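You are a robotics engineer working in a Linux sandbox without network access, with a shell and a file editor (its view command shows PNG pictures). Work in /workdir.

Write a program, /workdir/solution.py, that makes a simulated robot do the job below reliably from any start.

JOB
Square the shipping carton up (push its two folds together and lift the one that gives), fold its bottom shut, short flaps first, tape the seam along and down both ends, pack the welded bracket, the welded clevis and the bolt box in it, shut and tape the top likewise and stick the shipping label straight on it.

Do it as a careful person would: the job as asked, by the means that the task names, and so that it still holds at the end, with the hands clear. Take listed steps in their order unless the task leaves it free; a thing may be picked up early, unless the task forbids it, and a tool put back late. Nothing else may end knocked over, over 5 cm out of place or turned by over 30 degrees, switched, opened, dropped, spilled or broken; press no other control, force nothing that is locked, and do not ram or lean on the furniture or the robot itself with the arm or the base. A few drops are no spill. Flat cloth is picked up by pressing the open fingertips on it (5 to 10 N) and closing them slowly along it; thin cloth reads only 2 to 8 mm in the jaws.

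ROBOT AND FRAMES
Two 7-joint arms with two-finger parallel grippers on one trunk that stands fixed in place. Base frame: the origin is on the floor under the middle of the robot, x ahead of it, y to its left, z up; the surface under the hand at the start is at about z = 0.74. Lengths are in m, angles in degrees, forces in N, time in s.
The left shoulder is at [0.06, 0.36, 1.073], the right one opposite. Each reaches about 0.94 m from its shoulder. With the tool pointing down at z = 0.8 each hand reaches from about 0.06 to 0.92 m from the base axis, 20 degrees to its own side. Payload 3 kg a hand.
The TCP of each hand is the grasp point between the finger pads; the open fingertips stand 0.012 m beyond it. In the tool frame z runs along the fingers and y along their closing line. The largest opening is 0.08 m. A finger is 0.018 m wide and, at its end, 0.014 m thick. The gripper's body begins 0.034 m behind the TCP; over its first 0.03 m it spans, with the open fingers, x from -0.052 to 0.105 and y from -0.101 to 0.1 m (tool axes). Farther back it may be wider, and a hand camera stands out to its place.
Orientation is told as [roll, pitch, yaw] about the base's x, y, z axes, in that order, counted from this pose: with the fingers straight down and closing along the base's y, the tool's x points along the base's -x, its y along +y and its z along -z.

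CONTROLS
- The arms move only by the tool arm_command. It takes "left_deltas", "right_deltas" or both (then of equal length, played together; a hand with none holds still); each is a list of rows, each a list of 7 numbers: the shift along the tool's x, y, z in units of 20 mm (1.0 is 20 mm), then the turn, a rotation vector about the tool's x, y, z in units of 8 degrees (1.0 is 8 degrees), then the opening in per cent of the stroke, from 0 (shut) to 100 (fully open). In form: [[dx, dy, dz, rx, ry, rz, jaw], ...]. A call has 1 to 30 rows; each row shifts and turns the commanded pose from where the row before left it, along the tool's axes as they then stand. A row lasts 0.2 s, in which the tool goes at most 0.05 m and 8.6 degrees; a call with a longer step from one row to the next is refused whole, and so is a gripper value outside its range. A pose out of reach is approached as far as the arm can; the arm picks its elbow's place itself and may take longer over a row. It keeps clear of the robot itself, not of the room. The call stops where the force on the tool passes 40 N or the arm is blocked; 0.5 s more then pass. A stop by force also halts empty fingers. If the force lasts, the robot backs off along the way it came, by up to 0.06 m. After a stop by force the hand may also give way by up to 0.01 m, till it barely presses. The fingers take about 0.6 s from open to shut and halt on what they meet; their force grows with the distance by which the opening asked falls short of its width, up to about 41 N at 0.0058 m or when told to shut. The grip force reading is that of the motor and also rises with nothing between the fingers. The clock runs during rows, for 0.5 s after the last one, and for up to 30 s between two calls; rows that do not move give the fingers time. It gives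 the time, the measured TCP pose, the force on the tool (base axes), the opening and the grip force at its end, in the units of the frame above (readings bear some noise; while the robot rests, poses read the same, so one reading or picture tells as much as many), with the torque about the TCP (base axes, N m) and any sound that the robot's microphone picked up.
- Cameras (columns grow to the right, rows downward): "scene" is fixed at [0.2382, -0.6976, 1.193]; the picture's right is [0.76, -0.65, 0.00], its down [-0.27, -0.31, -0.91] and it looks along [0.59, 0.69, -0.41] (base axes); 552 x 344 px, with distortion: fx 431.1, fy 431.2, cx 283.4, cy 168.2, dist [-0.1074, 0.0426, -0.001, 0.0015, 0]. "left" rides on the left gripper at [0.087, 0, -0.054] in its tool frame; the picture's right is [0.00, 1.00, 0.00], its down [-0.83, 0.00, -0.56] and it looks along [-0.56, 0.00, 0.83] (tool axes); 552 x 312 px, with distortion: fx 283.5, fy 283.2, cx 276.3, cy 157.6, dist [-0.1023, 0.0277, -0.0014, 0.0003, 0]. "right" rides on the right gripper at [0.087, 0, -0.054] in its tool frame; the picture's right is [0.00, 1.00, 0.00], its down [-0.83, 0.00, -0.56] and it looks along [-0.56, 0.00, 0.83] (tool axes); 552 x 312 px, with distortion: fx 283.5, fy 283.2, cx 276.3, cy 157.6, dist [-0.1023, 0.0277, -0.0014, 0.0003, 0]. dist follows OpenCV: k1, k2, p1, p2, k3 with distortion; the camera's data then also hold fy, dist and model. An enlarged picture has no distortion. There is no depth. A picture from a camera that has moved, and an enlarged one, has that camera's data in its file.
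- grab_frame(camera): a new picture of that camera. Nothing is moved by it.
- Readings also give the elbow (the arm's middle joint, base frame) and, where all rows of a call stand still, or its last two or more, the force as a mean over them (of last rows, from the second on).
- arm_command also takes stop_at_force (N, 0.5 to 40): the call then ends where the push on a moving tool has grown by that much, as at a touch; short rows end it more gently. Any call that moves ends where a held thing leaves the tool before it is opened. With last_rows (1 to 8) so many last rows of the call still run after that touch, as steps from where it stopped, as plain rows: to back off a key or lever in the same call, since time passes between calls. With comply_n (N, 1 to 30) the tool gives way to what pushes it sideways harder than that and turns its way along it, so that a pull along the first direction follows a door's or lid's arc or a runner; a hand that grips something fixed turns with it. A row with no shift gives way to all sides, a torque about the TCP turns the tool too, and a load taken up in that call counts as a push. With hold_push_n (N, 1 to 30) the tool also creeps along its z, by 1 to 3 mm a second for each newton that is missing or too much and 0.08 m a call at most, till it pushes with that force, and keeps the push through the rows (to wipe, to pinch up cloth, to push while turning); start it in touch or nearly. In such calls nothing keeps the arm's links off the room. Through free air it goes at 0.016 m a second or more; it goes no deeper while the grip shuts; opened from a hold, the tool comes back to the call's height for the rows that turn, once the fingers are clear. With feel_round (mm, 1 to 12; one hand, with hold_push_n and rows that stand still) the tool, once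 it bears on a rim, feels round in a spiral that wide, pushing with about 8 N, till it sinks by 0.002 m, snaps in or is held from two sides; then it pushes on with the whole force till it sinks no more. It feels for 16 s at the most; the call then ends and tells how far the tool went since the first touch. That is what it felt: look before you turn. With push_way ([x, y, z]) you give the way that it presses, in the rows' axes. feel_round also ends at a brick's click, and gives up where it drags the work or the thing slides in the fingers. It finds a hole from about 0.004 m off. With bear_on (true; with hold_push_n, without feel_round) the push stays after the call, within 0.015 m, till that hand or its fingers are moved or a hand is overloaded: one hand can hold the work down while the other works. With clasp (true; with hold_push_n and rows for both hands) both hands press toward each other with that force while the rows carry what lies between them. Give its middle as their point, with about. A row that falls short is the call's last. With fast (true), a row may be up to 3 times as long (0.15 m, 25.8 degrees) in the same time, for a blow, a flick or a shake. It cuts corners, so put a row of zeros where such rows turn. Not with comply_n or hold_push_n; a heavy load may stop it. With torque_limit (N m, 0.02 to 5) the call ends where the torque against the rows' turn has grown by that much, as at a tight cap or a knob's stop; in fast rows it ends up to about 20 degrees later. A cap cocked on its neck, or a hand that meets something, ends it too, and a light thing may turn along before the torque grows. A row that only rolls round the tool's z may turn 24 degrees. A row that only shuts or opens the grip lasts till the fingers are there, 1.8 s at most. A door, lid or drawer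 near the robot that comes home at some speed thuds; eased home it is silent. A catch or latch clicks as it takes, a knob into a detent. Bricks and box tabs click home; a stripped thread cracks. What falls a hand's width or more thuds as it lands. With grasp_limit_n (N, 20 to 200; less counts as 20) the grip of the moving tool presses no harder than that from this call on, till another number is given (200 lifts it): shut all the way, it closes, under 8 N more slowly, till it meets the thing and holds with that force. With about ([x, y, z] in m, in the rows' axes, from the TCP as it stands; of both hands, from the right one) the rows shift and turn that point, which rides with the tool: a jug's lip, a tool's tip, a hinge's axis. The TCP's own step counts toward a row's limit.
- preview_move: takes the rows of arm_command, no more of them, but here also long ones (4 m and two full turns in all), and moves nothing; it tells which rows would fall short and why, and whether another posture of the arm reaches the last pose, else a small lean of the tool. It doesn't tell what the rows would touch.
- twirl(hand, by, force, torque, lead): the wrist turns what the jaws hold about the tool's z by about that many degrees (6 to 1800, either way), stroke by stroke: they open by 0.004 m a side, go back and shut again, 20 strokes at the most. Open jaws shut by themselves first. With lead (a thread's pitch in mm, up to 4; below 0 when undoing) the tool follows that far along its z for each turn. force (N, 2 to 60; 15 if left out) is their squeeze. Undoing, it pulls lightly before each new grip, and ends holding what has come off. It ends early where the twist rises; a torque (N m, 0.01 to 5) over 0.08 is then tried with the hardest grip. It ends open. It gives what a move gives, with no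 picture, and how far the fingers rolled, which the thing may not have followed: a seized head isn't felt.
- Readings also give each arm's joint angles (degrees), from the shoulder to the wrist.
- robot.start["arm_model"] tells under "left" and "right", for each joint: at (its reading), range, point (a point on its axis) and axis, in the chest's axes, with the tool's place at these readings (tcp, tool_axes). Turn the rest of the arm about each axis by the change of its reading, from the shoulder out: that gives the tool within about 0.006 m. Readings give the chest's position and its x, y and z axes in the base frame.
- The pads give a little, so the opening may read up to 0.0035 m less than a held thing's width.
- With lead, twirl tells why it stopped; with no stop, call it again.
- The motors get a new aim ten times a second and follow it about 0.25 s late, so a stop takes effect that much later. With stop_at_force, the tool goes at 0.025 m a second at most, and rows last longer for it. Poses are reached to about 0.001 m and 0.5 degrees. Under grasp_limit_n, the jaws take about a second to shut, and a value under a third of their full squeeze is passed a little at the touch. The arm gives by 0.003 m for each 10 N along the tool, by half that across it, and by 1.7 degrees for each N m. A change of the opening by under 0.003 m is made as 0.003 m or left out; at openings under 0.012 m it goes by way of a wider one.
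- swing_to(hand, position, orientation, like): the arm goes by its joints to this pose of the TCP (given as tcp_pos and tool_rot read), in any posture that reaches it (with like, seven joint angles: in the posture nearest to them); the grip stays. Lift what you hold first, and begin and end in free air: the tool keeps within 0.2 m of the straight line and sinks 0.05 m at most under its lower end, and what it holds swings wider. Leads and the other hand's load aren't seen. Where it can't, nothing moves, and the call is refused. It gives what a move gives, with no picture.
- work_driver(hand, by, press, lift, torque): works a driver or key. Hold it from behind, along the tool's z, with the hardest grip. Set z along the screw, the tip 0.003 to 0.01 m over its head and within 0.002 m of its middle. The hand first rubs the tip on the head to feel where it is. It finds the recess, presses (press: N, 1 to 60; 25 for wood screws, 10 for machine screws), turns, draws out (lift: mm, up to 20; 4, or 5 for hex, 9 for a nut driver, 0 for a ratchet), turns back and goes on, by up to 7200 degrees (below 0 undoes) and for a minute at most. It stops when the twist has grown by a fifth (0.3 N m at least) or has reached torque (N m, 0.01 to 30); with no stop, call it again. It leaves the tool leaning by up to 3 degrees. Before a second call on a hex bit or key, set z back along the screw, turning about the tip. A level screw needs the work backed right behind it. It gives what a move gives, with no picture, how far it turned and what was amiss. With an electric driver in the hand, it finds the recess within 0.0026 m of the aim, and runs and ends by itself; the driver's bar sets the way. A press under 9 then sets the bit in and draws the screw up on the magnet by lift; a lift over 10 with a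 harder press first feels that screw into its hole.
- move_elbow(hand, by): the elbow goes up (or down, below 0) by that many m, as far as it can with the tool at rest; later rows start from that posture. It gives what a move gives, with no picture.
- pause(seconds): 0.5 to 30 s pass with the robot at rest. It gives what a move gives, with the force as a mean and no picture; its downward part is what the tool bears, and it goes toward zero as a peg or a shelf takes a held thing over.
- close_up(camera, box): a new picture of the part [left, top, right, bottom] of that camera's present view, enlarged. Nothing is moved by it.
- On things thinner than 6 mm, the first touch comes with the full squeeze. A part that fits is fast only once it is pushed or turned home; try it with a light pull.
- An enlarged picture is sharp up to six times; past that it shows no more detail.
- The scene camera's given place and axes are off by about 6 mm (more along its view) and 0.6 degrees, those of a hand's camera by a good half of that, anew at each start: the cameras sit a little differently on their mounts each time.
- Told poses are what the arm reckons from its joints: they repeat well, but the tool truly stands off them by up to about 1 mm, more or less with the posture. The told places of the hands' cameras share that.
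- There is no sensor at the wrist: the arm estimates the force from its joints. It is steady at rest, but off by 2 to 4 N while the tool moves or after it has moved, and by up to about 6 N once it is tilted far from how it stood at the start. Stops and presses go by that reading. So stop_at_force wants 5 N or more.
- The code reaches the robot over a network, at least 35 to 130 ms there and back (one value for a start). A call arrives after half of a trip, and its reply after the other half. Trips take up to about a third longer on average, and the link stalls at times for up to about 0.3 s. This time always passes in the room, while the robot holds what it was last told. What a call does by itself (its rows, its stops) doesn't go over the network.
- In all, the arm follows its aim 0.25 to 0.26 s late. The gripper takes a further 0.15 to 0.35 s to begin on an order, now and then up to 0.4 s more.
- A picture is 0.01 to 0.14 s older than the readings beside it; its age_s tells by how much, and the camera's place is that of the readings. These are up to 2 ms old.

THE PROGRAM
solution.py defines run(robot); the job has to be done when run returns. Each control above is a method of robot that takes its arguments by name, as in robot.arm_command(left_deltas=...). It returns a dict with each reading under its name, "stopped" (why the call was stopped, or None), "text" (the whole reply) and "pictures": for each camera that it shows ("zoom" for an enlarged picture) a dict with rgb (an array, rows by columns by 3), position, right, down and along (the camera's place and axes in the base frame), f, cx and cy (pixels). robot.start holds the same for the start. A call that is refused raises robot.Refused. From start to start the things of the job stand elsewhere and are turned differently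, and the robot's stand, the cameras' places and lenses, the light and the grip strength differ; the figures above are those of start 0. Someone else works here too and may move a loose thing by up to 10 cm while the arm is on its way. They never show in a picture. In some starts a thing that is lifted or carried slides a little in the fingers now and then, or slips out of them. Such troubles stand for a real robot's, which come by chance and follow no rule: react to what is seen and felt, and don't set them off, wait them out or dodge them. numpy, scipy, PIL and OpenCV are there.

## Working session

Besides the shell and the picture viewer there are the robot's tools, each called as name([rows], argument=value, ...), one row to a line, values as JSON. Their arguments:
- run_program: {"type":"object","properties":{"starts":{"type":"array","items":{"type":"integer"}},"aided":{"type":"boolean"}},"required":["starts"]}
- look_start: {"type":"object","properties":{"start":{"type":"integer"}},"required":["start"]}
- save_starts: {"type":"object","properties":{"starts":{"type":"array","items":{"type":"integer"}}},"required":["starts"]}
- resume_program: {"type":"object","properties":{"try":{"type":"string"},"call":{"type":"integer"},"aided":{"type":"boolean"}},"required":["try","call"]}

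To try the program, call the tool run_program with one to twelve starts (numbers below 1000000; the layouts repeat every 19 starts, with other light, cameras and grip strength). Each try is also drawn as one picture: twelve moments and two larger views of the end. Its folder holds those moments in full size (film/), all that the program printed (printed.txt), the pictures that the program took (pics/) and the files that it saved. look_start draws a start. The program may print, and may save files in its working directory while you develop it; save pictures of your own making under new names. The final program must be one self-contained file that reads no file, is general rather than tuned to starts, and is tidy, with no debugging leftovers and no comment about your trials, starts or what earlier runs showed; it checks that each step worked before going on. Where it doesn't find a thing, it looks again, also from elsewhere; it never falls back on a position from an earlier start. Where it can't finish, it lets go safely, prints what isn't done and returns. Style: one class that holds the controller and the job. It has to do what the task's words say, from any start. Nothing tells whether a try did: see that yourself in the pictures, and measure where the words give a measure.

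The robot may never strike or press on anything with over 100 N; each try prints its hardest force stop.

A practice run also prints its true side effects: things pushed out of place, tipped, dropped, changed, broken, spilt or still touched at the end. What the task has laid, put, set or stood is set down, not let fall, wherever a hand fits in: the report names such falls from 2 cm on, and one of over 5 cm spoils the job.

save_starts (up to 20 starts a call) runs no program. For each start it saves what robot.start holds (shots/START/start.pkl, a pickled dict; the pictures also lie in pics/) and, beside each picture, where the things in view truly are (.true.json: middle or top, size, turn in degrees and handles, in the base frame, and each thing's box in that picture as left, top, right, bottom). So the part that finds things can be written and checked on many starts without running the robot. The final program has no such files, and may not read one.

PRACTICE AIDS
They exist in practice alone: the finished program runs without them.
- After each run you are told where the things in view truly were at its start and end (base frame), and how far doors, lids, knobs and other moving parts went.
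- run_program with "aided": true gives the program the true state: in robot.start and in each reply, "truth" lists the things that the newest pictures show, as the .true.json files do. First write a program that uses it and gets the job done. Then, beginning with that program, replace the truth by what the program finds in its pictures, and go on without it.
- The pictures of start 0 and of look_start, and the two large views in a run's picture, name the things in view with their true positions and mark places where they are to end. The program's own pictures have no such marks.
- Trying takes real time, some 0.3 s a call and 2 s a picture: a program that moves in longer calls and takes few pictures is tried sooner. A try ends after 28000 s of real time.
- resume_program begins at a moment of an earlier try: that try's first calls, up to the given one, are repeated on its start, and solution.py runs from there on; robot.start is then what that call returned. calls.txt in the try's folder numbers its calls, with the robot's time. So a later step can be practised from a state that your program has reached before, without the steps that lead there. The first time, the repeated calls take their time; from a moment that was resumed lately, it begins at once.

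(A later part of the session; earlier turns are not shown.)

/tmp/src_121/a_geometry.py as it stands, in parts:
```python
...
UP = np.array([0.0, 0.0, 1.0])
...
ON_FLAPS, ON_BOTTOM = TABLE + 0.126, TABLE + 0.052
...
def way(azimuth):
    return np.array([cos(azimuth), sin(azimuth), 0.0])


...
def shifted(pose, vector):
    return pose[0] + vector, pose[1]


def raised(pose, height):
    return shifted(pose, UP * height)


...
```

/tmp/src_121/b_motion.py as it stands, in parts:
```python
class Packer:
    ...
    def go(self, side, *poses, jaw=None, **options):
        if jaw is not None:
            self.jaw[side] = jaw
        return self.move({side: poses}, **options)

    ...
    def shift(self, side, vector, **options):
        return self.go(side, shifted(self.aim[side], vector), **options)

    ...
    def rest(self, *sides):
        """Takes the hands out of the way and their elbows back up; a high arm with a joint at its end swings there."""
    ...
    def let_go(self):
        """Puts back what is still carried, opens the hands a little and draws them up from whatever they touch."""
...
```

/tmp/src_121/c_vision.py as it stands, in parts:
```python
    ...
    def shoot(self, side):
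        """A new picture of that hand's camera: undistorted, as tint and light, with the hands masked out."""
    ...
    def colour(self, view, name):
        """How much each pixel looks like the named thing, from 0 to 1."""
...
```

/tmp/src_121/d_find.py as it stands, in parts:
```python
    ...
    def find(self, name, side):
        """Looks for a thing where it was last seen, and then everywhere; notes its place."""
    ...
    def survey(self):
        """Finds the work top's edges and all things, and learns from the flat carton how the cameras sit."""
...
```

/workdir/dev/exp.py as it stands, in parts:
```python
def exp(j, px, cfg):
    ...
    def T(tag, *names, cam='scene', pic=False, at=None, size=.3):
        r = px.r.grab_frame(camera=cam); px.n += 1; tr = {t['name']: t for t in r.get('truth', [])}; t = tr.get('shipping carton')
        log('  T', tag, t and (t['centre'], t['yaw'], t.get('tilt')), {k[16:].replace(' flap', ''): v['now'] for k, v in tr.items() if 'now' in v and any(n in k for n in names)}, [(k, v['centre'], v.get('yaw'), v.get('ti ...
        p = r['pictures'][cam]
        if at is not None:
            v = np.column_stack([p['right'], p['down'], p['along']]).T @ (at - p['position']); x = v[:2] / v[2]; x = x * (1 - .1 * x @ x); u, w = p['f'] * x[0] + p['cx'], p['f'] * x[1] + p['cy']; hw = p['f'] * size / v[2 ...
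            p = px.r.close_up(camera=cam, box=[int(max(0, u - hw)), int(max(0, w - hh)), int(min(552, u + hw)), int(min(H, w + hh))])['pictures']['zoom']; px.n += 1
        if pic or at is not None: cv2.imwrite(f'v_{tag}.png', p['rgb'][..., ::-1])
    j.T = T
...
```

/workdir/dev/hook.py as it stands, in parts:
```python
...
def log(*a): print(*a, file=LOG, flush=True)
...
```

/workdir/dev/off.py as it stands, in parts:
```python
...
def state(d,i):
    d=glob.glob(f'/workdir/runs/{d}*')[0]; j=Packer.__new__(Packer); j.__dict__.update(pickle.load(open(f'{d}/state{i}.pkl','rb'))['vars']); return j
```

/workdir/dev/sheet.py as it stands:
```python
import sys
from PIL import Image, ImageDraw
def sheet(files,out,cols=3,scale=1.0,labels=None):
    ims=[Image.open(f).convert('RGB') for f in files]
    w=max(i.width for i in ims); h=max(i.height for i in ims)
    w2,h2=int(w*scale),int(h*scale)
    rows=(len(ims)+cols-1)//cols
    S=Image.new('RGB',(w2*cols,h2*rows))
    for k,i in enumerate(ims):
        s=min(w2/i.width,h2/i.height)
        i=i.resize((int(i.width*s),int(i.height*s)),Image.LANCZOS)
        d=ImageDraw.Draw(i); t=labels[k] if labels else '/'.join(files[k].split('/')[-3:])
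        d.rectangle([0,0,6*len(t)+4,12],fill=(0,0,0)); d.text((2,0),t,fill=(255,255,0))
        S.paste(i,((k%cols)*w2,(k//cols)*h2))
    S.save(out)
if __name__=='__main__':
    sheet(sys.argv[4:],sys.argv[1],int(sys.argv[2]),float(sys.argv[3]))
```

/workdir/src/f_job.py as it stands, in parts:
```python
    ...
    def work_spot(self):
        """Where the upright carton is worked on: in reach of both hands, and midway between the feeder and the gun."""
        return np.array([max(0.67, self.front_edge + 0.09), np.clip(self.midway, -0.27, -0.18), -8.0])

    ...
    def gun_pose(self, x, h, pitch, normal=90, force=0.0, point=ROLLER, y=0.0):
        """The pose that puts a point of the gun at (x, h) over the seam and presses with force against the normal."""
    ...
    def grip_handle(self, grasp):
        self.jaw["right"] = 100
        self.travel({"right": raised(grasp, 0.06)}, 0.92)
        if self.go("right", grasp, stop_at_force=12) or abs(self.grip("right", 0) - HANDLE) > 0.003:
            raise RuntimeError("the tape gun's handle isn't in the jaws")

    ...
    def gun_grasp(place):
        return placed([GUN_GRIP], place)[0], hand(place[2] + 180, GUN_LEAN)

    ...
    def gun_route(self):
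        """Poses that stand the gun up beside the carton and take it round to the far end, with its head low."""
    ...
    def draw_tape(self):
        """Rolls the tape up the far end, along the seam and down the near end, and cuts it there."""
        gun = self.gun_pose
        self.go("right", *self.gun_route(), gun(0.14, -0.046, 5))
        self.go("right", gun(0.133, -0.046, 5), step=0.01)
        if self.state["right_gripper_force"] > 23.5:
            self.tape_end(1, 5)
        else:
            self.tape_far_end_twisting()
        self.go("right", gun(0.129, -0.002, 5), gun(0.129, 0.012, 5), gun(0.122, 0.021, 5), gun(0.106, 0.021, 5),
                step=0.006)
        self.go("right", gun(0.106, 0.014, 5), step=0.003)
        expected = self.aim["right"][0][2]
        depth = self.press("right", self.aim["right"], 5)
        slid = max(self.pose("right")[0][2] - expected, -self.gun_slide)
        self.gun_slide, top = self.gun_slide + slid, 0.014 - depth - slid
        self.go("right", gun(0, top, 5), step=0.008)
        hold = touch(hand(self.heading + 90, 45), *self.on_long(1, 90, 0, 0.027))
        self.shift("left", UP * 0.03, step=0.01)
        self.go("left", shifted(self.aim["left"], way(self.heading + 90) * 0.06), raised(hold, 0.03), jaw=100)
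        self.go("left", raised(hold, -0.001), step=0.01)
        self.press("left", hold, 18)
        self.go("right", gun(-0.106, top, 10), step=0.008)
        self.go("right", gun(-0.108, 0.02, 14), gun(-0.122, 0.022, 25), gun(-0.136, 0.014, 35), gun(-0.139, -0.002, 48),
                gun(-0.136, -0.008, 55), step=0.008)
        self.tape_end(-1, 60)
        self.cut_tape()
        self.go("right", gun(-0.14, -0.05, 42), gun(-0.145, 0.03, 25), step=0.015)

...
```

View /workdir/out/a.png

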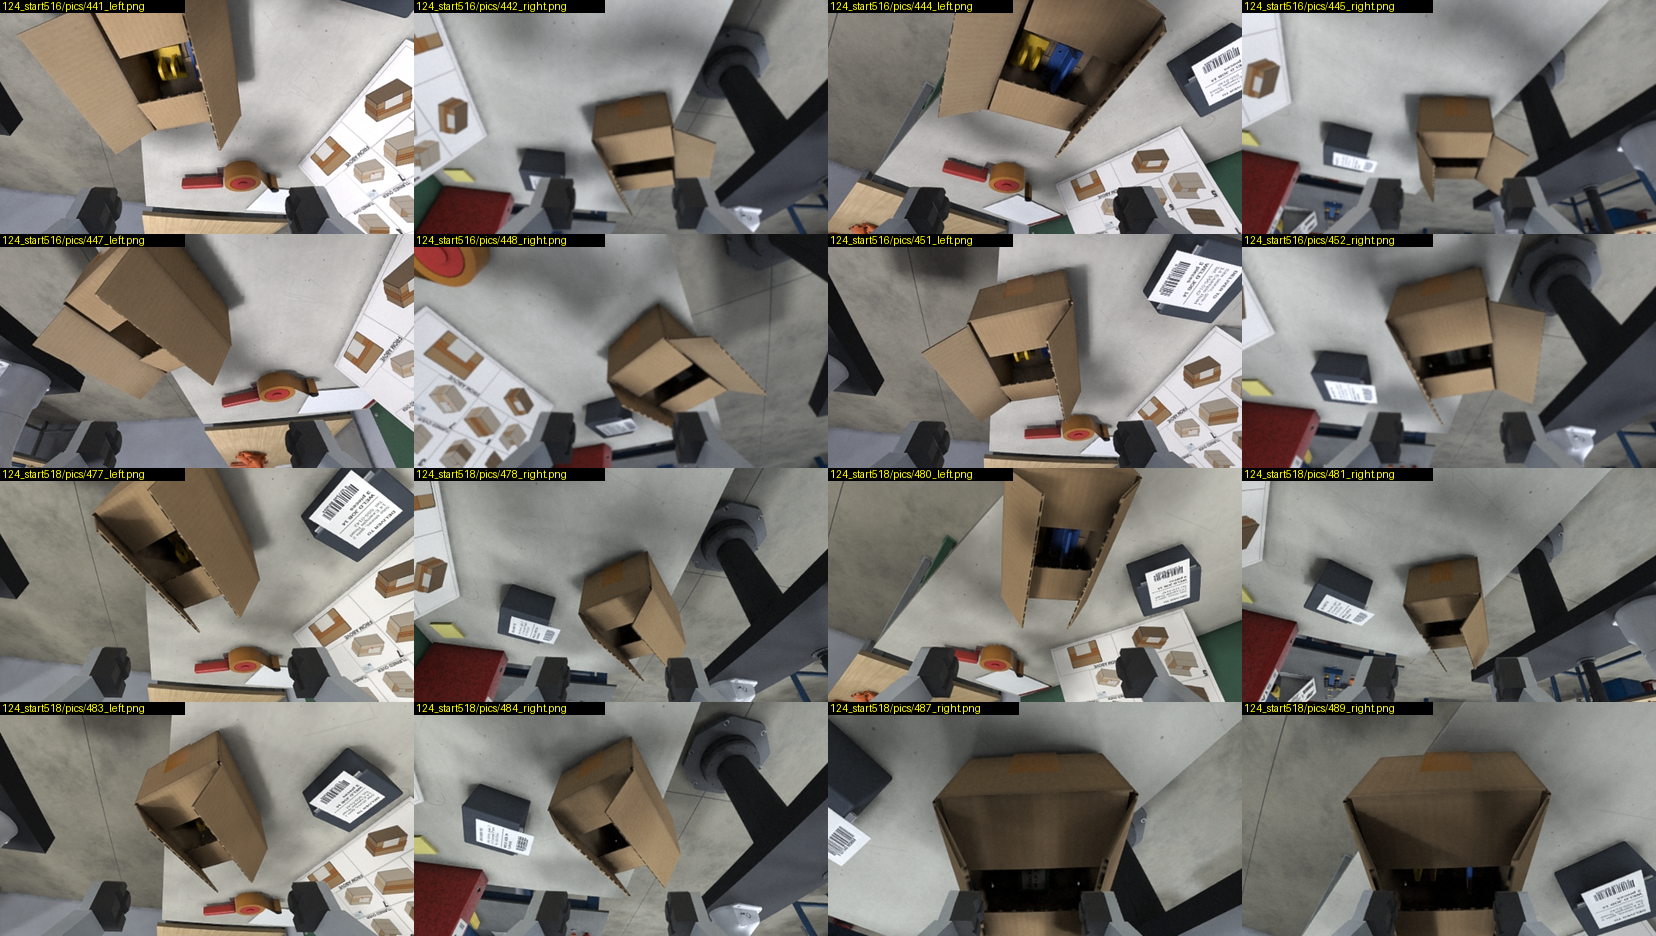

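```bash
cd /workdir; cat > /tmp/r.py <<'EOF'
import glob,re,collections
C=collections.Counter()
for f in sorted(glob.glob('runs/1[01][0-9]_*/log.txt')):
    L=[l for l in open(f) if l.startswith('#')]
    i=0
    while i<len(L):
        if ('draw_tape/tape_end' in L[i] or 'twisting' in L[i]) and 'tape_end' not in L[i-1] and 'twisting' not in L[i-1] and any('take_gun' in l for l in L[max(0,i-5):i]):
            k=i; s=''
            while k<len(L) and ('tape_end' in L[k] or 'twisting' in L[k]): s+='R' if 'rip' in L[k].split('!!')[-1] and '!!' in L[k] else '.'; k+=1
            s=('T' if 'twisting' in L[i] else '')+s+'|'+''.join('R' if '!!' in l and 'rip' in l.split('!!')[-1] else '.' for l in L[k:k+1])
            C[s]+=1; i=k
        i+=1
for s,n in C.most_common(): print(n,s)
EOF
python3 /tmp/r.py
cat > out/code.py <<'EOF'
j.survey()
def P(tag):
    v=j.shoot('right'); cv2.imwrite(f'v_{tag}.png', px.shots[-1][3]['rgb'][...,::-1])
    d=v['light'][:12]<0.15; r=j.colour(v,'gun')[:12]>0.5
    log('PIC',tag,'dark %.2f'%d.mean(),'either %.2f'%(d|r).mean(), j.state['right_gripper_force'])
j.level=ON_BOTTOM; j.places['carton']=np.array([*j.work_spot(),90.0])
j.rest('left')
for k,off in enumerate((0,0.024)):
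    j.gun_home=None; pl=j.gun_home=j.find('gun','right')
    g=shifted(j.gun_grasp(pl),-way(pl[2])*off)
    j.grip_handle(g); j.carried,j.gun_slide=('right','gun',g),0.0
    P(f'{k}a')
    try:
        j.shift('right',UP*0.03,step=0.015)
        j.go('right',*[raised(p,off*i/10) for i,p in enumerate(j.gun_route())], j.gun_pose(0.14,-0.046,5)); P(f'{k}b')
    except RuntimeError: pass
    if k==0: j.let_go()
EOF
```

```text
44 RRR|.
22 R.R.|.
14 TR|.
5 R...R|.
1 .........|.
1 R.R...|.
1 RR...|.
1 R.RR|.
```

run_program(starts=[500,501,502,503,504,505,506,509], aided=true)

```text
start 500: the program ran to its end; ended at 78 s after 43 calls; force stops 0; side effects: dp gun is still touched; picture: runs/127_start500/film.png
truly, at the start (base frame, m): shipping carton middle [0.675, -0.211, 0.742], turned -101.0 degrees; welded bracket middle [0.672, 0.165, 0.759], turned -119.0 degrees; shipping carton inside top [0.631, -0.202, 0.818], turned -101.0 degrees; welded clevis middle [0.675, -0.002, 0.759], turned 35.0 degrees; bolt box middle [0.816, 0.178, 0.756], turned 114.0 degrees; shipping label middle [0.83, -0.02, 0.815], turned -109.0 degrees; shipping carton back bottom flap middle [0.559, -0.341, 0.751], turned to 0.0 degrees (shut 90.0, open 0.0); shipping carton right bottom flap middle [0.556, -0.376, 0.744], turned to -0.0 degrees (shut 90.0, open 0.0); shipping carton front bottom flap middle [0.588, -0.194, 0.742], turned to 0.0 degrees (shut 90.0, open 0.0); shipping carton left bottom flap middle [0.598, -0.16, 0.748], turned to 0.0 degrees (shut 90.0, open 0.0); shipping carton back wall middle [0.646, -0.358, 0.751], turned to 178.0 degrees (shut 90.0, open 0.0); shipping carton right wall middle [0.639, -0.393, 0.744], turned to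 2.0 degrees (shut 90.0, open 0.0); shipping carton left wall middle [0.682, -0.177, 0.748], turned to 2.0 degrees (shut 90.0, open 0.0); shipping carton back top flap middle [0.733, -0.375, 0.751], turned to 0.0 degrees (shut 90.0, open 0.0); shipping carton right top flap middle [0.722, -0.409, 0.744], turned to -0.0 degrees (shut 90.0, open 0.0); shipping carton front top flap middle [0.762, -0.228, 0.742], turned to 0.0 degrees (shut 90.0, open 0.0)
truly, at the end (base frame, m): shipping carton middle [0.675, -0.211, 0.742], turned -101.0 degrees; welded bracket middle [0.672, 0.165, 0.759], turned -119.0 degrees; shipping carton inside top [0.631, -0.202, 0.818], turned -101.0 degrees; welded clevis middle [0.675, -0.002, 0.759], turned 35.0 degrees; bolt box middle [0.816, 0.178, 0.756], turned 114.0 degrees; shipping label middle [0.83, -0.02, 0.815], turned -109.0 degrees; red tape gun middle [0.849, -0.294, 0.92], turned -4.0 degrees; shipping carton front top flap middle [0.762, -0.228, 0.742], turned to 0.0 degrees (shut 90.0, open 0.0); shipping carton left top flap middle [0.765, -0.193, 0.748], turned to 0.0 degrees (shut 90.0, open 0.0); shipping carton back top flap middle [0.733, -0.375, 0.751], turned to 0.0 degrees (shut 90.0, open 0.0); shipping carton right top flap middle [0.722, -0.409, 0.744], turned to -0.0 degrees (shut 90.0, open 0.0); shipping carton left wall middle [0.682, -0.177, 0.748], turned to 2.0 degrees (shut 90.0, open 0.0); shipping carton back wall middle [0.646, -0.358, 0.751], turned to 178.0 degrees (shut 90.0, open 0.0); shipping carton right wall middle [0.639, -0.393, 0.744], turned to 2.0 degrees (shut 90.0, open 0.0); leaflet middle [1.095, -0.388, 0.873], turned -87.0 degrees; label feeder middle [0.854, -0.028, 0.777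], turned -109.0 degrees
truly, parts that move: shipping carton back bottom flap turns from 90 (shut) to 0 (open) degrees: 0 at the start, 0 to 0 on the way, 0 at the end; shipping carton right bottom flap turns from 90 (shut) to 0 (open) degrees: -0 at the start, -0 to -0 on the way, -0 at the end; shipping carton front bottom flap turns from 90 (shut) to 0 (open) degrees: 0 at the start, 0 to 0 on the way, 0 at the end; shipping carton left bottom flap turns from 90 (shut) to 0 (open) degrees: 0 at the start, 0 to 0 on the way, 0 at the end; shipping carton back wall turns from 90 (shut) to 0 (open) degrees: 178 at the start, 178 to 178 on the way, 178 at the end; shipping carton right wall turns from 90 (shut) to 0 (open) degrees: 2 at the start, 2 to 2 on the way, 2 at the end; shipping carton left wall turns from 90 (shut) to 0 (open) degrees: 2 at the start, 2 to 2 on the way, 2 at the end; shipping carton back top flap turns from 90 (shut) to 0 (open) degrees: 0 at the start, 0 to 0 on the way, 0 at the end

start 501: the program ran to its end; ended at 61 s after 33 calls; force stops 0; side effects: dp gun is still touched; picture: runs/127_start501/film.png
truly, at the start (base frame, m): shipping carton middle [0.695, -0.197, 0.742], turned -79.0 degrees; welded bracket middle [0.691, 0.17, 0.759], turned 160.0 degrees; shipping carton inside top [0.652, -0.205, 0.818], turned -79.0 degrees; welded clevis middle [0.806, 0.172, 0.759], turned -112.0 degrees; bolt box middle [0.676, 0.048, 0.756], turned 170.0 degrees; shipping label middle [0.764, 0.011, 0.815], turned -89.0 degrees; shipping carton back bottom flap middle [0.636, -0.361, 0.751], turned to 0.0 degrees (shut 90.0, open 0.0); shipping carton front bottom flap middle [0.608, -0.214, 0.742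], turned to 0.0 degrees (shut 90.0, open 0.0); shipping carton left bottom flap middle [0.605, -0.179, 0.748], turned to 0.0 degrees (shut 90.0, open 0.0); shipping carton back wall middle [0.724, -0.344, 0.751], turned to 178.0 degrees (shut 90.0, open 0.0); shipping carton right bottom flap middle [0.647, -0.395, 0.744], turned to -0.0 degrees (shut 90.0, open 0.0); shipping carton left wall middle [0.689, -0.162, 0.748], turned to 2.0 degrees (shut 90.0, open 0.0); shipping carton right wall middle [0.73, -0.379, 0.744], turned to 2.0 degrees (shut 90.0, open 0.0); shipping carton back top flap middle [0.811, -0.327, 0.751], turned to 0.0 degrees (shut 90.0, open 0.0); shipping carton front top flap middle [0.783, -0.18, 0.742], turned to 0.0 degrees (shut 90.0, open 0.0); shipping carton left top flap middle [0.772, -0.146, 0.748], turned to 0.0 degrees (shut 90.0, open 0.0)
truly, at the end (base frame, m): shipping carton middle [0.696, -0.196, 0.742], turned -79.0 degrees; welded bracket middle [0.691, 0.17, 0.759], turned 160.0 degrees; shipping carton inside top [0.652, -0.204, 0.819], turned -79.0 degrees; bolt box middle [0.676, 0.048, 0.756], turned 170.0 degrees; shipping label middle [0.764, 0.011, 0.815], turned -89.0 degrees; red tape gun middle [0.85, -0.276, 0.919], turned -3.0 degrees; shipping carton back top flap middle [0.811, -0.327, 0.751], turned to 0.0 degrees (shut 90.0, open 0.0); shipping carton right top flap middle [0.813, -0.362, 0.744], turned to 0.0 degrees (shut 90.0, open 0.0); shipping carton front top flap middle [0.784, -0.179, 0.742], turned to -0.0 degrees (shut 90.0, open 0.0); shipping carton back wall middle [0.724, -0.343, 0.751], turned to 178.0 degrees (shut 90.0, open 0.0); shipping carton left top flap middle [0.773, -0.146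, 0.748], turned to 0.1 degrees (shut 90.0, open 0.0); shipping carton right wall middle [0.73, -0.378, 0.744], turned to 2.0 degrees (shut 90.0, open 0.0); shipping carton left wall middle [0.69, -0.161, 0.748], turned to 2.0 degrees (shut 90.0, open 0.0); leaflet middle [1.067, -0.15, 0.873], turned -69.0 degrees; shipping carton back bottom flap middle [0.636, -0.359, 0.751], turned to 0.0 degrees (shut 90.0, open 0.0); shipping carton right bottom flap middle [0.646, -0.393, 0.744], turned to 0.0 degrees (shut 90.0, open 0.0)
truly, parts that move: shipping carton back bottom flap turns from 90 (shut) to 0 (open) degrees: 0 at the start, 0 to 0 on the way, 0 at the end; shipping carton front bottom flap turns from 90 (shut) to 0 (open) degrees: 0 at the start, 0 to 0 on the way, -0 at the end; shipping carton left bottom flap turns from 90 (shut) to 0 (open) degrees: 0 at the start, 0 to 0.1 on the way, 0.1 at the end; shipping carton back wall turns from 90 (shut) to 0 (open) degrees: 178 at the start, 178 to 178 on the way, 178 at the end; shipping carton right bottom flap turns from 90 (shut) to 0 (open) degrees: -0 at the start, -0 to -0 on the way, 0 at the end; shipping carton left wall turns from 90 (shut) to 0 (open) degrees: 2 at the start, 2 to 2 on the way, 2 at the end; shipping carton right wall turns from 90 (shut) to 0 (open) degrees: 2 at the start, 2 to 2 on the way, 2 at the end; shipping carton back top flap turns from 90 (shut) to 0 (open) degrees: 0 at the start, 0 to 0 on the way, 0 at the end

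start 502: the program ran to its end; ended at 76 s after 41 calls; force stops 0; side effects: dp gun is still touched; picture: runs/127_start502/film.png
truly, at the start (base frame, m): shipping carton middle [0.722, -0.087, 0.742], turned -84.0 degrees; welded bracket middle [0.773, 0.327, 0.759], turned 53.0 degrees; shipping carton inside top [0.678, -0.092, 0.818], turned -84.0 degrees; welded clevis middle [0.59, 0.06, 0.759], turned 172.0 degrees; bolt box middle [0.649, 0.181, 0.756], turned -57.0 degrees; shipping label middle [0.803, 0.145, 0.815], turned -124.0 degrees; shipping carton back bottom flap middle [0.65, -0.246, 0.751], turned to 0.0 degrees (shut 90.0, open 0.0); shipping carton right bottom flap middle [0.658, -0.28, 0.744], turned to -0.0 degrees (shut 90.0, open 0.0); shipping carton back wall middle [0.738, -0.237, 0.751], turned to 178.0 degrees (shut 90.0, open 0.0); shipping carton right wall middle [0.742, -0.272, 0.744], turned to 2.0 degrees (shut 90.0, open 0.0); shipping carton front bottom flap middle [0.634, -0.097, 0.742], turned to 0.0 degrees (shut 90.0, open 0.0); shipping carton left bottom flap middle [0.634, -0.062, 0.748], turned to 0.0 degrees (shut 90.0, open 0.0); shipping carton back top flap middle [0.827, -0.227, 0.751], turned to 0.0 degrees (shut 90.0, open 0.0); shipping carton left wall middle [0.719, -0.053, 0.748], turned to 2.0 degrees (shut 90.0, open 0.0); shipping carton right top flap middle [0.827, -0.262, 0.744], turned to -0.0 degrees (shut 90.0, open 0.0); shipping carton front top flap middle [0.811, -0.078, 0.742], turned to 0.0 degrees (shut 90.0, open 0.0)
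truly, at the end (base frame, m): shipping carton middle [0.722, -0.087, 0.742], turned -84.0 degrees; welded bracket middle [0.773, 0.327, 0.759], turned 53.0 degrees; shipping carton inside top [0.678, -0.092, 0.818], turned -84.0 degrees; welded clevis middle [0.59, 0.06, 0.759], turned 172.0 degrees; bolt box middle [0.649, 0.181, 0.756], turned -57.0 degrees; shipping label middle [0.803, 0.145, 0.815], turned -124.0 degrees; red tape gun middle [0.85, -0.203, 0.92], turned 53.0 degrees; shipping carton back top flap middle [0.827, -0.227, 0.751], turned to 0.0 degrees (shut 90.0, open 0.0); shipping carton right top flap middle [0.827, -0.262, 0.744], turned to -0.0 degrees (shut 90.0, open 0.0); shipping carton back wall middle [0.738, -0.237, 0.751], turned to 178.0 degrees (shut 90.0, open 0.0); shipping carton right wall middle [0.742, -0.272, 0.744], turned to 2.0 degrees (shut 90.0, open 0.0); shipping carton front top flap middle [0.811, -0.078, 0.742], turned to 0.0 degrees (shut 90.0, open 0.0); shipping carton left top flap middle [0.803, -0.043, 0.748], turned to 0.0 degrees (shut 90.0, open 0.0); shipping carton back bottom flap middle [0.65, -0.246, 0.751], turned to 0.0 degrees (shut 90.0, open 0.0); leaflet middle [1.08, -0.19, 0.873], turned -90.0 degrees; shipping carton right bottom flap middle [0.658, -0.28, 0.744], turned to -0.0 degrees (shut 90.0, open 0.0)
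truly, parts that move: shipping carton back bottom flap turns from 90 (shut) to 0 (open) degrees: 0 at the start, 0 to 0 on the way, 0 at the end; shipping carton right bottom flap turns from 90 (shut) to 0 (open) degrees: -0 at the start, -0 to -0 on the way, -0 at the end; shipping carton back wall turns from 90 (shut) to 0 (open) degrees: 178 at the start, 178 to 178 on the way, 178 at the end; shipping carton right wall turns from 90 (shut) to 0 (open) degrees: 2 at the start, 2 to 2 on the way, 2 at the end; shipping carton front bottom flap turns from 90 (shut) to 0 (open) degrees: 0 at the start, 0 to 0 on the way, 0 at the end; shipping carton left bottom flap turns from 90 (shut) to 0 (open) degrees: 0 at the start, 0 to 0 on the way, 0 at the end; shipping carton back top flap turns from 90 (shut) to 0 (open) degrees: 0 at the start, 0 to 0 on the way, 0 at the end; shipping carton left wall turns from 90 (shut) to 0 (open) degrees: 2 at the start, 2 to 2 on the way, 2 at the end

start 503: the program ran to its end; ended at 78 s after 41 calls; force stops 0; side effects: dp gun is still touched; picture: runs/127_start503/film.png
truly, at the start (base frame, m): shipping carton middle [0.73, -0.225, 0.742], turned -90.0 degrees; welded bracket middle [0.693, -0.057, 0.759], turned -128.0 degrees; shipping carton inside top [0.685, -0.225, 0.818], turned -90.0 degrees; welded clevis middle [0.646, 0.134, 0.759], turned -104.0 degrees; bolt box middle [0.768, 0.122, 0.756], turned 112.0 degrees; shipping label middle [0.82, -0.01, 0.815], turned -90.0 degrees; shipping carton left bottom flap middle [0.645, -0.19, 0.748], turned to 0.0 degrees (shut 90.0, open 0.0); shipping carton front bottom flap middle [0.641, -0.225, 0.742], turned to 0.0 degrees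 (shut 90.0, open 0.0); shipping carton back bottom flap middle [0.641, -0.375, 0.751], turned to 0.0 degrees (shut 90.0, open 0.0); shipping carton right bottom flap middle [0.645, -0.41, 0.744], turned to -0.0 degrees (shut 90.0, open 0.0); shipping carton left wall middle [0.73, -0.19, 0.748], turned to 2.0 degrees (shut 90.0, open 0.0); shipping carton back wall middle [0.73, -0.375, 0.751], turned to 178.0 degrees (shut 90.0, open 0.0); label feeder middle [0.846, -0.01, 0.777], turned -90.0 degrees; shipping carton right wall middle [0.73, -0.41, 0.744], turned to 2.0 degrees (shut 90.0, open 0.0)
truly, at the end (base frame, m): shipping carton middle [0.73, -0.225, 0.742], turned -90.0 degrees; welded bracket middle [0.693, -0.057, 0.759], turned -128.0 degrees; shipping carton inside top [0.685, -0.225, 0.818], turned -90.0 degrees; welded clevis middle [0.646, 0.134, 0.759], turned -104.0 degrees; bolt box middle [0.768, 0.122, 0.756], turned 112.0 degrees; shipping label middle [0.82, -0.01, 0.815], turned -90.0 degrees; red tape gun middle [0.849, -0.285, 0.918], turned 48.0 degrees; shipping carton back top flap middle [0.819, -0.375, 0.751], turned to 0.0 degrees (shut 90.0, open 0.0); shipping carton front top flap middle [0.819, -0.225, 0.742], turned to 0.0 degrees (shut 90.0, open 0.0); shipping carton left top flap middle [0.815, -0.19, 0.748], turned to 0.0 degrees (shut 90.0, open 0.0); shipping carton back wall middle [0.73, -0.375, 0.751], turned to 178.0 degrees (shut 90.0, open 0.0); shipping carton left wall middle [0.73, -0.19, 0.748], turned to 2.0 degrees (shut 90.0, open 0.0); shipping carton right wall middle [0.73, -0.41, 0.744], turned to 2.0 degrees (shut 90.0, open 0.0); shipping carton back bottom flap middle [0.641, -0.375, 0.751],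 turned to 0.0 degrees (shut 90.0, open 0.0); shipping carton front bottom flap middle [0.641, -0.225, 0.742], turned to 0.0 degrees (shut 90.0, open 0.0); leaflet middle [1.099, -0.32, 0.873], turned -90.0 degrees
truly, parts that move: shipping carton left bottom flap turns from 90 (shut) to 0 (open) degrees: 0 at the start, 0 to 0 on the way, 0 at the end; shipping carton front bottom flap turns from 90 (shut) to 0 (open) degrees: 0 at the start, 0 to 0 on the way, 0 at the end; shipping carton back bottom flap turns from 90 (shut) to 0 (open) degrees: 0 at the start, 0 to 0 on the way, 0 at the end; shipping carton right bottom flap turns from 90 (shut) to 0 (open) degrees: -0 at the start, -0 to -0 on the way, -0 at the end; shipping carton left wall turns from 90 (shut) to 0 (open) degrees: 2 at the start, 2 to 2 on the way, 2 at the end; shipping carton back wall turns from 90 (shut) to 0 (open) degrees: 178 at the start, 178 to 178 on the way, 178 at the end; shipping carton right wall turns from 90 (shut) to 0 (open) degrees: 2 at the start, 2 to 2 on the way, 2 at the end; shipping carton back top flap turns from 90 (shut) to 0 (open) degrees: 0 at the start, 0 to 0 on the way, 0 at the end

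start 504: the program ran to its end; ended at 77 s after 41 calls; force stops 0; side effects: dp gun is still touched; picture: runs/127_start504/film.png
truly, at the start (base frame, m): shipping carton middle [0.767, -0.165, 0.742], turned -101.0 degrees; welded bracket middle [0.672, 0.054, 0.759], turned 148.0 degrees; shipping carton inside top [0.723, -0.156, 0.818], turned -101.0 degrees; welded clevis middle [0.577, 0.12, 0.759], turned -111.0 degrees; bolt box middle [0.811, 0.175, 0.756], turned 39.0 degrees; shipping label middle [0.82, 0.04, 0.815], turned -90.0 degrees; shipping carton back bottom flap middle [0.651, -0.295, 0.751], turned to 0.0 degrees (shut 90.0, open 0.0); shipping carton right bottom flap middle [0.648, -0.33, 0.744], turned to -0.0 degrees (shut 90.0, open 0.0); shipping carton back wall middle [0.738, -0.312, 0.751], turned to 178.0 degrees (shut 90.0, open 0.0); shipping carton front bottom flap middle [0.68, -0.148, 0.742], turned to 0.0 degrees (shut 90.0, open 0.0); shipping carton left bottom flap middle [0.69, -0.114, 0.748], turned to 0.0 degrees (shut 90.0, open 0.0); shipping carton left wall middle [0.774, -0.13, 0.748], turned to 2.0 degrees (shut 90.0, open 0.0); shipping carton back top flap middle [0.825, -0.329, 0.751], turned to 0.0 degrees (shut 90.0, open 0.0); shipping carton front top flap middle [0.854, -0.182, 0.742], turned to 0.0 degrees (shut 90.0, open 0.0); label feeder middle [0.846, 0.04, 0.777], turned -90.0 degrees; shipping carton left top flap middle [0.857, -0.146, 0.748], turned to 0.0 degrees (shut 90.0, open 0.0)
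truly, at the end (base frame, m): shipping carton middle [0.767, -0.165, 0.742], turned -101.0 degrees; welded bracket middle [0.672, 0.054, 0.759], turned 148.0 degrees; shipping carton inside top [0.723, -0.156, 0.818], turned -101.0 degrees; welded clevis middle [0.577, 0.12, 0.759], turned -111.0 degrees; bolt box middle [0.811, 0.175, 0.756], turned 39.0 degrees; shipping label middle [0.82, 0.04, 0.815], turned -90.0 degrees; red tape gun middle [0.85, -0.268, 0.917], turned 50.0 degrees; shipping carton back top flap middle [0.825, -0.329, 0.751], turned to 0.0 degrees (shut 90.0, open 0.0); shipping carton back wall middle [0.738, -0.312, 0.751], turned to 178.0 degrees (shut 90.0, open 0.0); shipping carton front top flap middle [0.854, -0.182, 0.742], turned to 0.0 degrees (shut 90.0, open 0.0); shipping carton left top flap middle [0.857, -0.146, 0.748], turned to 0.0 degrees (shut 90.0, open 0.0); shipping carton left wall middle [0.774, -0.13, 0.748], turned to 2.0 degrees (shut 90.0, open 0.0); shipping carton back bottom flap middle [0.651, -0.295, 0.751], turned to 0.0 degrees (shut 90.0, open 0.0); shipping carton right bottom flap middle [0.648, -0.33, 0.744], turned to -0.0 degrees (shut 90.0, open 0.0); leaflet middle [1.099, -0.27, 0.873], turned -90.0 degrees; shipping carton front bottom flap middle [0.68, -0.148, 0.742], turned to 0.0 degrees (shut 90.0, open 0.0)
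truly, parts that move: shipping carton back bottom flap turns from 90 (shut) to 0 (open) degrees: 0 at the start, 0 to 0 on the way, 0 at the end; shipping carton right bottom flap turns from 90 (shut) to 0 (open) degrees: -0 at the start, -0 to -0 on the way, -0 at the end; shipping carton back wall turns from 90 (shut) to 0 (open) degrees: 178 at the start, 178 to 178 on the way, 178 at the end; shipping carton front bottom flap turns from 90 (shut) to 0 (open) degrees: 0 at the start, 0 to 0 on the way, 0 at the end; shipping carton left bottom flap turns from 90 (shut) to 0 (open) degrees: 0 at the start, 0 to 0 on the way, 0 at the end; shipping carton left wall turns from 90 (shut) to 0 (open) degrees: 2 at the start, 2 to 2 on the way, 2 at the end; shipping carton back top flap turns from 90 (shut) to 0 (open) degrees: 0 at the start, 0 to 0 on the way, 0 at the end; shipping carton front top flap turns from 90 (shut) to 0 (open) degrees: 0 at the start, 0 to 0 on the way, 0 at the end

start 505: the program ran to its end; ended at 78 s after 41 calls; force stops 0; side effects: dp gun is still touched; picture: runs/127_start505/film.png
truly, at the start (base frame, m): shipping carton middle [0.738, -0.197, 0.742], turned -110.0 degrees; welded bracket middle [0.693, 0.002, 0.759], turned -113.0 degrees; shipping carton inside top [0.697, -0.182, 0.818], turned -110.0 degrees; welded clevis middle [0.763, 0.276, 0.759], turned 50.0 degrees; bolt box middle [0.689, 0.154, 0.756], turned -27.0 degrees; shipping label middle [0.851, 0.047, 0.815], turned -93.0 degrees; shipping carton back bottom flap middle [0.604, -0.308, 0.751], turned to 0.0 degrees (shut 90.0, open 0.0); shipping carton right bottom flap middle [0.595, -0.342, 0.744], turned to -0.0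 degrees (shut 90.0, open 0.0); shipping carton front bottom flap middle [0.655, -0.167, 0.742], turned to 0.0 degrees (shut 90.0, open 0.0); shipping carton back wall middle [0.687, -0.338, 0.751], turned to 178.0 degrees (shut 90.0, open 0.0); shipping carton left bottom flap middle [0.671, -0.135, 0.748], turned to 0.0 degrees (shut 90.0, open 0.0); shipping carton left wall middle [0.75, -0.164, 0.748], turned to 2.0 degrees (shut 90.0, open 0.0); label feeder middle [0.877, 0.046, 0.777], turned -93.0 degrees; shipping carton back top flap middle [0.77, -0.369, 0.751], turned to 0.0 degrees (shut 90.0, open 0.0); shipping carton front top flap middle [0.822, -0.228, 0.742], turned to 0.0 degrees (shut 90.0, open 0.0); shipping carton left top flap middle [0.83, -0.194, 0.748], turned to 0.0 degrees (shut 90.0, open 0.0)
truly, at the end (base frame, m): shipping carton middle [0.738, -0.197, 0.742], turned -110.0 degrees; welded bracket middle [0.693, 0.002, 0.759], turned -113.0 degrees; shipping carton inside top [0.697, -0.182, 0.818], turned -110.0 degrees; welded clevis middle [0.763, 0.276, 0.759], turned 50.0 degrees; bolt box middle [0.689, 0.154, 0.756], turned -27.0 degrees; shipping label middle [0.851, 0.047, 0.815], turned -93.0 degrees; red tape gun middle [0.849, -0.267, 0.92], turned 64.0 degrees; shipping carton front top flap middle [0.822, -0.228, 0.742], turned to 0.0 degrees (shut 90.0, open 0.0); shipping carton left top flap middle [0.83, -0.194, 0.748], turned to 0.0 degrees (shut 90.0, open 0.0); shipping carton back top flap middle [0.77, -0.369, 0.751], turned to 0.0 degrees (shut 90.0, open 0.0); shipping carton left wall middle [0.75, -0.164, 0.748], turned to 2.0 degrees (shut 90.0, open 0.0); shipping carton back wall middle [0.687, -0.338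, 0.751], turned to 178.0 degrees (shut 90.0, open 0.0); shipping carton left bottom flap middle [0.671, -0.135, 0.748], turned to 0.0 degrees (shut 90.0, open 0.0); shipping carton front bottom flap middle [0.655, -0.167, 0.742], turned to 0.0 degrees (shut 90.0, open 0.0); shipping carton back bottom flap middle [0.604, -0.308, 0.751], turned to 0.0 degrees (shut 90.0, open 0.0); leaflet middle [1.124, -0.246, 0.873], turned -89.0 degrees
truly, parts that move: shipping carton back bottom flap turns from 90 (shut) to 0 (open) degrees: 0 at the start, 0 to 0 on the way, 0 at the end; shipping carton right bottom flap turns from 90 (shut) to 0 (open) degrees: -0 at the start, -0 to -0 on the way, -0 at the end; shipping carton front bottom flap turns from 90 (shut) to 0 (open) degrees: 0 at the start, 0 to 0 on the way, 0 at the end; shipping carton back wall turns from 90 (shut) to 0 (open) degrees: 178 at the start, 178 to 178 on the way, 178 at the end; shipping carton left bottom flap turns from 90 (shut) to 0 (open) degrees: 0 at the start, 0 to 0 on the way, 0 at the end; shipping carton left wall turns from 90 (shut) to 0 (open) degrees: 2 at the start, 2 to 2 on the way, 2 at the end; shipping carton back top flap turns from 90 (shut) to 0 (open) degrees: 0 at the start, 0 to 0 on the way, 0 at the end; shipping carton front top flap turns from 90 (shut) to 0 (open) degrees: 0 at the start, 0 to 0 on the way, 0 at the end

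start 506: the program ran to its end; ended at 76 s after 41 calls; force stops 0; side effects: dp gun is still touched; picture: runs/127_start506/film.png
truly, at the start (base frame, m): shipping carton middle [0.78, -0.225, 0.742], turned -90.0 degrees; welded bracket middle [0.704, -0.079, 0.759], turned -180.0 degrees; shipping carton inside top [0.735, -0.225, 0.818], turned -90.0 degrees; welded clevis middle [0.716, 0.167, 0.759], turned 44.0 degrees; bolt box middle [0.774, 0.029, 0.756], turned -138.0 degrees; shipping label middle [0.87, -0.01, 0.815], turned -90.0 degrees; shipping carton front bottom flap middle [0.691, -0.225, 0.742], turned to 0.0 degrees (shut 90.0, open 0.0); shipping carton back bottom flap middle [0.691, -0.375, 0.751], turned to 0.0 degrees (shut 90.0, open 0.0); shipping carton left bottom flap middle [0.695, -0.19, 0.748], turned to 0.0 degrees (shut 90.0, open 0.0); shipping carton right bottom flap middle [0.695, -0.41, 0.744], turned to -0.0 degrees (shut 90.0, open 0.0); shipping carton back wall middle [0.78, -0.375, 0.751], turned to 178.0 degrees (shut 90.0, open 0.0); shipping carton left wall middle [0.78, -0.19, 0.748], turned to 2.0 degrees (shut 90.0, open 0.0); shipping carton right wall middle [0.78, -0.41, 0.744], turned to 2.0 degrees (shut 90.0, open 0.0); label feeder middle [0.896, -0.01, 0.777], turned -90.0 degrees
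truly, at the end (base frame, m): shipping carton middle [0.78, -0.225, 0.742], turned -90.0 degrees; welded bracket middle [0.704, -0.079, 0.759], turned -180.0 degrees; shipping carton inside top [0.735, -0.225, 0.818], turned -90.0 degrees; welded clevis middle [0.716, 0.167, 0.759], turned 44.0 degrees; bolt box middle [0.774, 0.029, 0.756], turned -138.0 degrees; shipping label middle [0.87, -0.01, 0.815], turned -90.0 degrees; red tape gun middle [0.851, -0.294, 0.918], turned -11.0 degrees; shipping carton back top flap middle [0.869, -0.375, 0.751], turned to 0.0 degrees (shut 90.0, open 0.0); shipping carton back wall middle [0.78, -0.375, 0.751], turned to 178.0 degrees (shut 90.0, open 0.0); shipping carton front top flap middle [0.869, -0.225, 0.742], turned to 0.0 degrees (shut 90.0, open 0.0); shipping carton left top flap middle [0.865, -0.19, 0.748], turned to 0.0 degrees (shut 90.0, open 0.0); shipping carton left wall middle [0.78, -0.19, 0.748], turned to 2.0 degrees (shut 90.0, open 0.0); shipping carton right top flap middle [0.865, -0.41, 0.744], turned to -0.0 degrees (shut 90.0, open 0.0); shipping carton right wall middle [0.78, -0.41, 0.744], turned to 2.0 degrees (shut 90.0, open 0.0); shipping carton back bottom flap middle [0.691, -0.375, 0.751], turned to 0.0 degrees (shut 90.0, open 0.0); shipping carton front bottom flap middle [0.691, -0.225, 0.742], turned to 0.0 degrees (shut 90.0, open 0.0)
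truly, parts that move: shipping carton front bottom flap turns from 90 (shut) to 0 (open) degrees: 0 at the start, 0 to 0 on the way, 0 at the end; shipping carton back bottom flap turns from 90 (shut) to 0 (open) degrees: 0 at the start, 0 to 0 on the way, 0 at the end; shipping carton left bottom flap turns from 90 (shut) to 0 (open) degrees: 0 at the start, 0 to 0 on the way, 0 at the end; shipping carton right bottom flap turns from 90 (shut) to 0 (open) degrees: -0 at the start, -0 to -0 on the way, -0 at the end; shipping carton back wall turns from 90 (shut) to 0 (open) degrees: 178 at the start, 178 to 178 on the way, 178 at the end; shipping carton left wall turns from 90 (shut) to 0 (open) degrees: 2 at the start, 2 to 2 on the way, 2 at the end; shipping carton right wall turns from 90 (shut) to 0 (open) degrees: 2 at the start, 2 to 2 on the way, 2 at the end; shipping carton back top flap turns from 90 (shut) to 0 (open) degrees: 0 at the start, 0 to 0 on the way, 0 at the end

start 509: the program ran to its end; ended at 85 s after 43 calls; force stops 0; side effects: dp gun is still touched; picture: runs/127_start509/film.png
truly, at the start (base frame, m): shipping carton middle [0.694, -0.212, 0.742], turned -58.0 degrees; welded bracket middle [0.615, 0.07, 0.759], turned 7.0 degrees; shipping carton inside top [0.657, -0.236, 0.818], turned -58.0 degrees; welded clevis middle [0.659, -0.015, 0.759], turned -131.0 degrees; bolt box middle [0.833, 0.2, 0.756], turned 26.0 degrees; shipping label middle [0.793, 0.022, 0.815], turned -75.0 degrees; shipping carton left bottom flap middle [0.604, -0.228, 0.748], turned to 0.0 degrees (shut 90.0, open 0.0); shipping carton front bottom flap middle [0.619, -0.26, 0.742], turned to 0.0 degrees (shut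 90.0, open 0.0); shipping carton left wall middle [0.675, -0.183, 0.748], turned to 2.0 degrees (shut 90.0, open 0.0); shipping carton back bottom flap middle [0.699, -0.387, 0.751], turned to 0.0 degrees (shut 90.0, open 0.0); shipping carton right bottom flap middle [0.721, -0.414, 0.744], turned to -0.0 degrees (shut 90.0, open 0.0); shipping carton back wall middle [0.774, -0.339, 0.751], turned to 178.0 degrees (shut 90.0, open 0.0); shipping carton left top flap middle [0.747, -0.137, 0.748], turned to 0.0 degrees (shut 90.0, open 0.0); shipping carton front top flap middle [0.769, -0.165, 0.742], turned to 0.0 degrees (shut 90.0, open 0.0); shipping carton back top flap middle [0.849, -0.292, 0.751], turned to 0.0 degrees (shut 90.0, open 0.0); label feeder middle [0.818, 0.029, 0.777], turned -75.0 degrees
truly, at the end (base frame, m): shipping carton middle [0.694, -0.212, 0.742], turned -58.0 degrees; welded bracket middle [0.615, 0.07, 0.759], turned 7.0 degrees; shipping carton inside top [0.657, -0.236, 0.818], turned -58.0 degrees; welded clevis middle [0.659, -0.015, 0.759], turned -131.0 degrees; bolt box middle [0.833, 0.2, 0.756], turned 26.0 degrees; shipping label middle [0.793, 0.022, 0.815], turned -75.0 degrees; red tape gun middle [0.848, -0.296, 0.918], turned -6.0 degrees; shipping carton back top flap middle [0.849, -0.292, 0.751], turned to 0.0 degrees (shut 90.0, open 0.0); shipping carton back wall middle [0.774, -0.339, 0.751], turned to 178.0 degrees (shut 90.0, open 0.0); shipping carton front top flap middle [0.769, -0.165, 0.742], turned to 0.0 degrees (shut 90.0, open 0.0); shipping carton back bottom flap middle [0.699, -0.387, 0.751], turned to 0.0 degrees (shut 90.0, open 0.0); shipping carton right bottom flap middle [0.721,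 -0.414, 0.744], turned to -0.0 degrees (shut 90.0, open 0.0); shipping carton left top flap middle [0.747, -0.137, 0.748], turned to 0.0 degrees (shut 90.0, open 0.0); shipping carton left wall middle [0.675, -0.183, 0.748], turned to 2.0 degrees (shut 90.0, open 0.0); leaflet middle [1.105, -0.337, 0.873], turned -106.0 degrees; shipping carton front bottom flap middle [0.619, -0.26, 0.742], turned to 0.0 degrees (shut 90.0, open 0.0)
truly, parts that move: shipping carton left bottom flap turns from 90 (shut) to 0 (open) degrees: 0 at the start, 0 to 0 on the way, 0 at the end; shipping carton front bottom flap turns from 90 (shut) to 0 (open) degrees: 0 at the start, 0 to 0 on the way, 0 at the end; shipping carton left wall turns from 90 (shut) to 0 (open) degrees: 2 at the start, 2 to 2 on the way, 2 at the end; shipping carton back bottom flap turns from 90 (shut) to 0 (open) degrees: 0 at the start, 0 to 0 on the way, 0 at the end; shipping carton right bottom flap turns from 90 (shut) to 0 (open) degrees: -0 at the start, -0 to -0 on the way, -0 at the end; shipping carton back wall turns from 90 (shut) to 0 (open) degrees: 178 at the start, 178 to 178 on the way, 178 at the end; shipping carton left top flap turns from 90 (shut) to 0 (open) degrees: 0 at the start, 0 to 0 on the way, 0 at the end; shipping carton front top flap turns from 90 (shut) to 0 (open) degrees: 0 at the start, 0 to 0 on the way, 0 at the end
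```

```bash
cd /workdir; for d in runs/127_*; do echo $d $(grep PIC $d/log.txt | cut -c5-); done; python3 dev/sheet.py out/a.png 8 0.37 runs/127_*/v_*.png
```

```text
runs/127_start500 0a dark 0.78 either 0.78 32.0 0b dark 0.81 either 0.81 31.9 1a dark 0.00 either 0.36 31.9 1b dark 0.09 either 0.54 32.1
runs/127_start501 0a dark 0.77 either 0.77 37.3 1a dark 0.00 either 0.31 37.8 1b dark 0.00 either 0.32 37.7
runs/127_start502 0a dark 0.76 either 0.76 32.8 0b dark 0.76 either 0.76 33.1 1a dark 0.00 either 0.27 33.2 1b dark 0.05 either 0.22 33.1
runs/127_start503 0a dark 0.75 either 0.75 28.3 0b dark 0.75 either 0.75 27.4 1a dark 0.00 either 0.38 27.7 1b dark 0.03 either 0.46 28.1
runs/127_start504 0a dark 0.78 either 0.78 27.2 0b dark 0.76 either 0.76 27.5 1a dark 0.00 either 0.20 27.0 1b dark 0.21 either 0.22 26.7
runs/127_start505 0a dark 0.72 either 0.72 22.4 0b dark 0.72 either 0.72 21.9 1a dark 0.00 either 0.28 22.1 1b dark 0.13 either 0.21 22.3
runs/127_start506 0a dark 0.77 either 0.77 42.3 0b dark 0.77 either 0.77 42.0 1a dark 0.00 either 0.33 42.0 1b dark 0.16 either 0.52 41.6
runs/127_start509 0a dark 0.77 either 0.77 37.0 0b dark 0.77 either 0.77 36.8 1a dark 0.00 either 0.34 37.8 1b dark 0.14 either 0.51 37.1
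```

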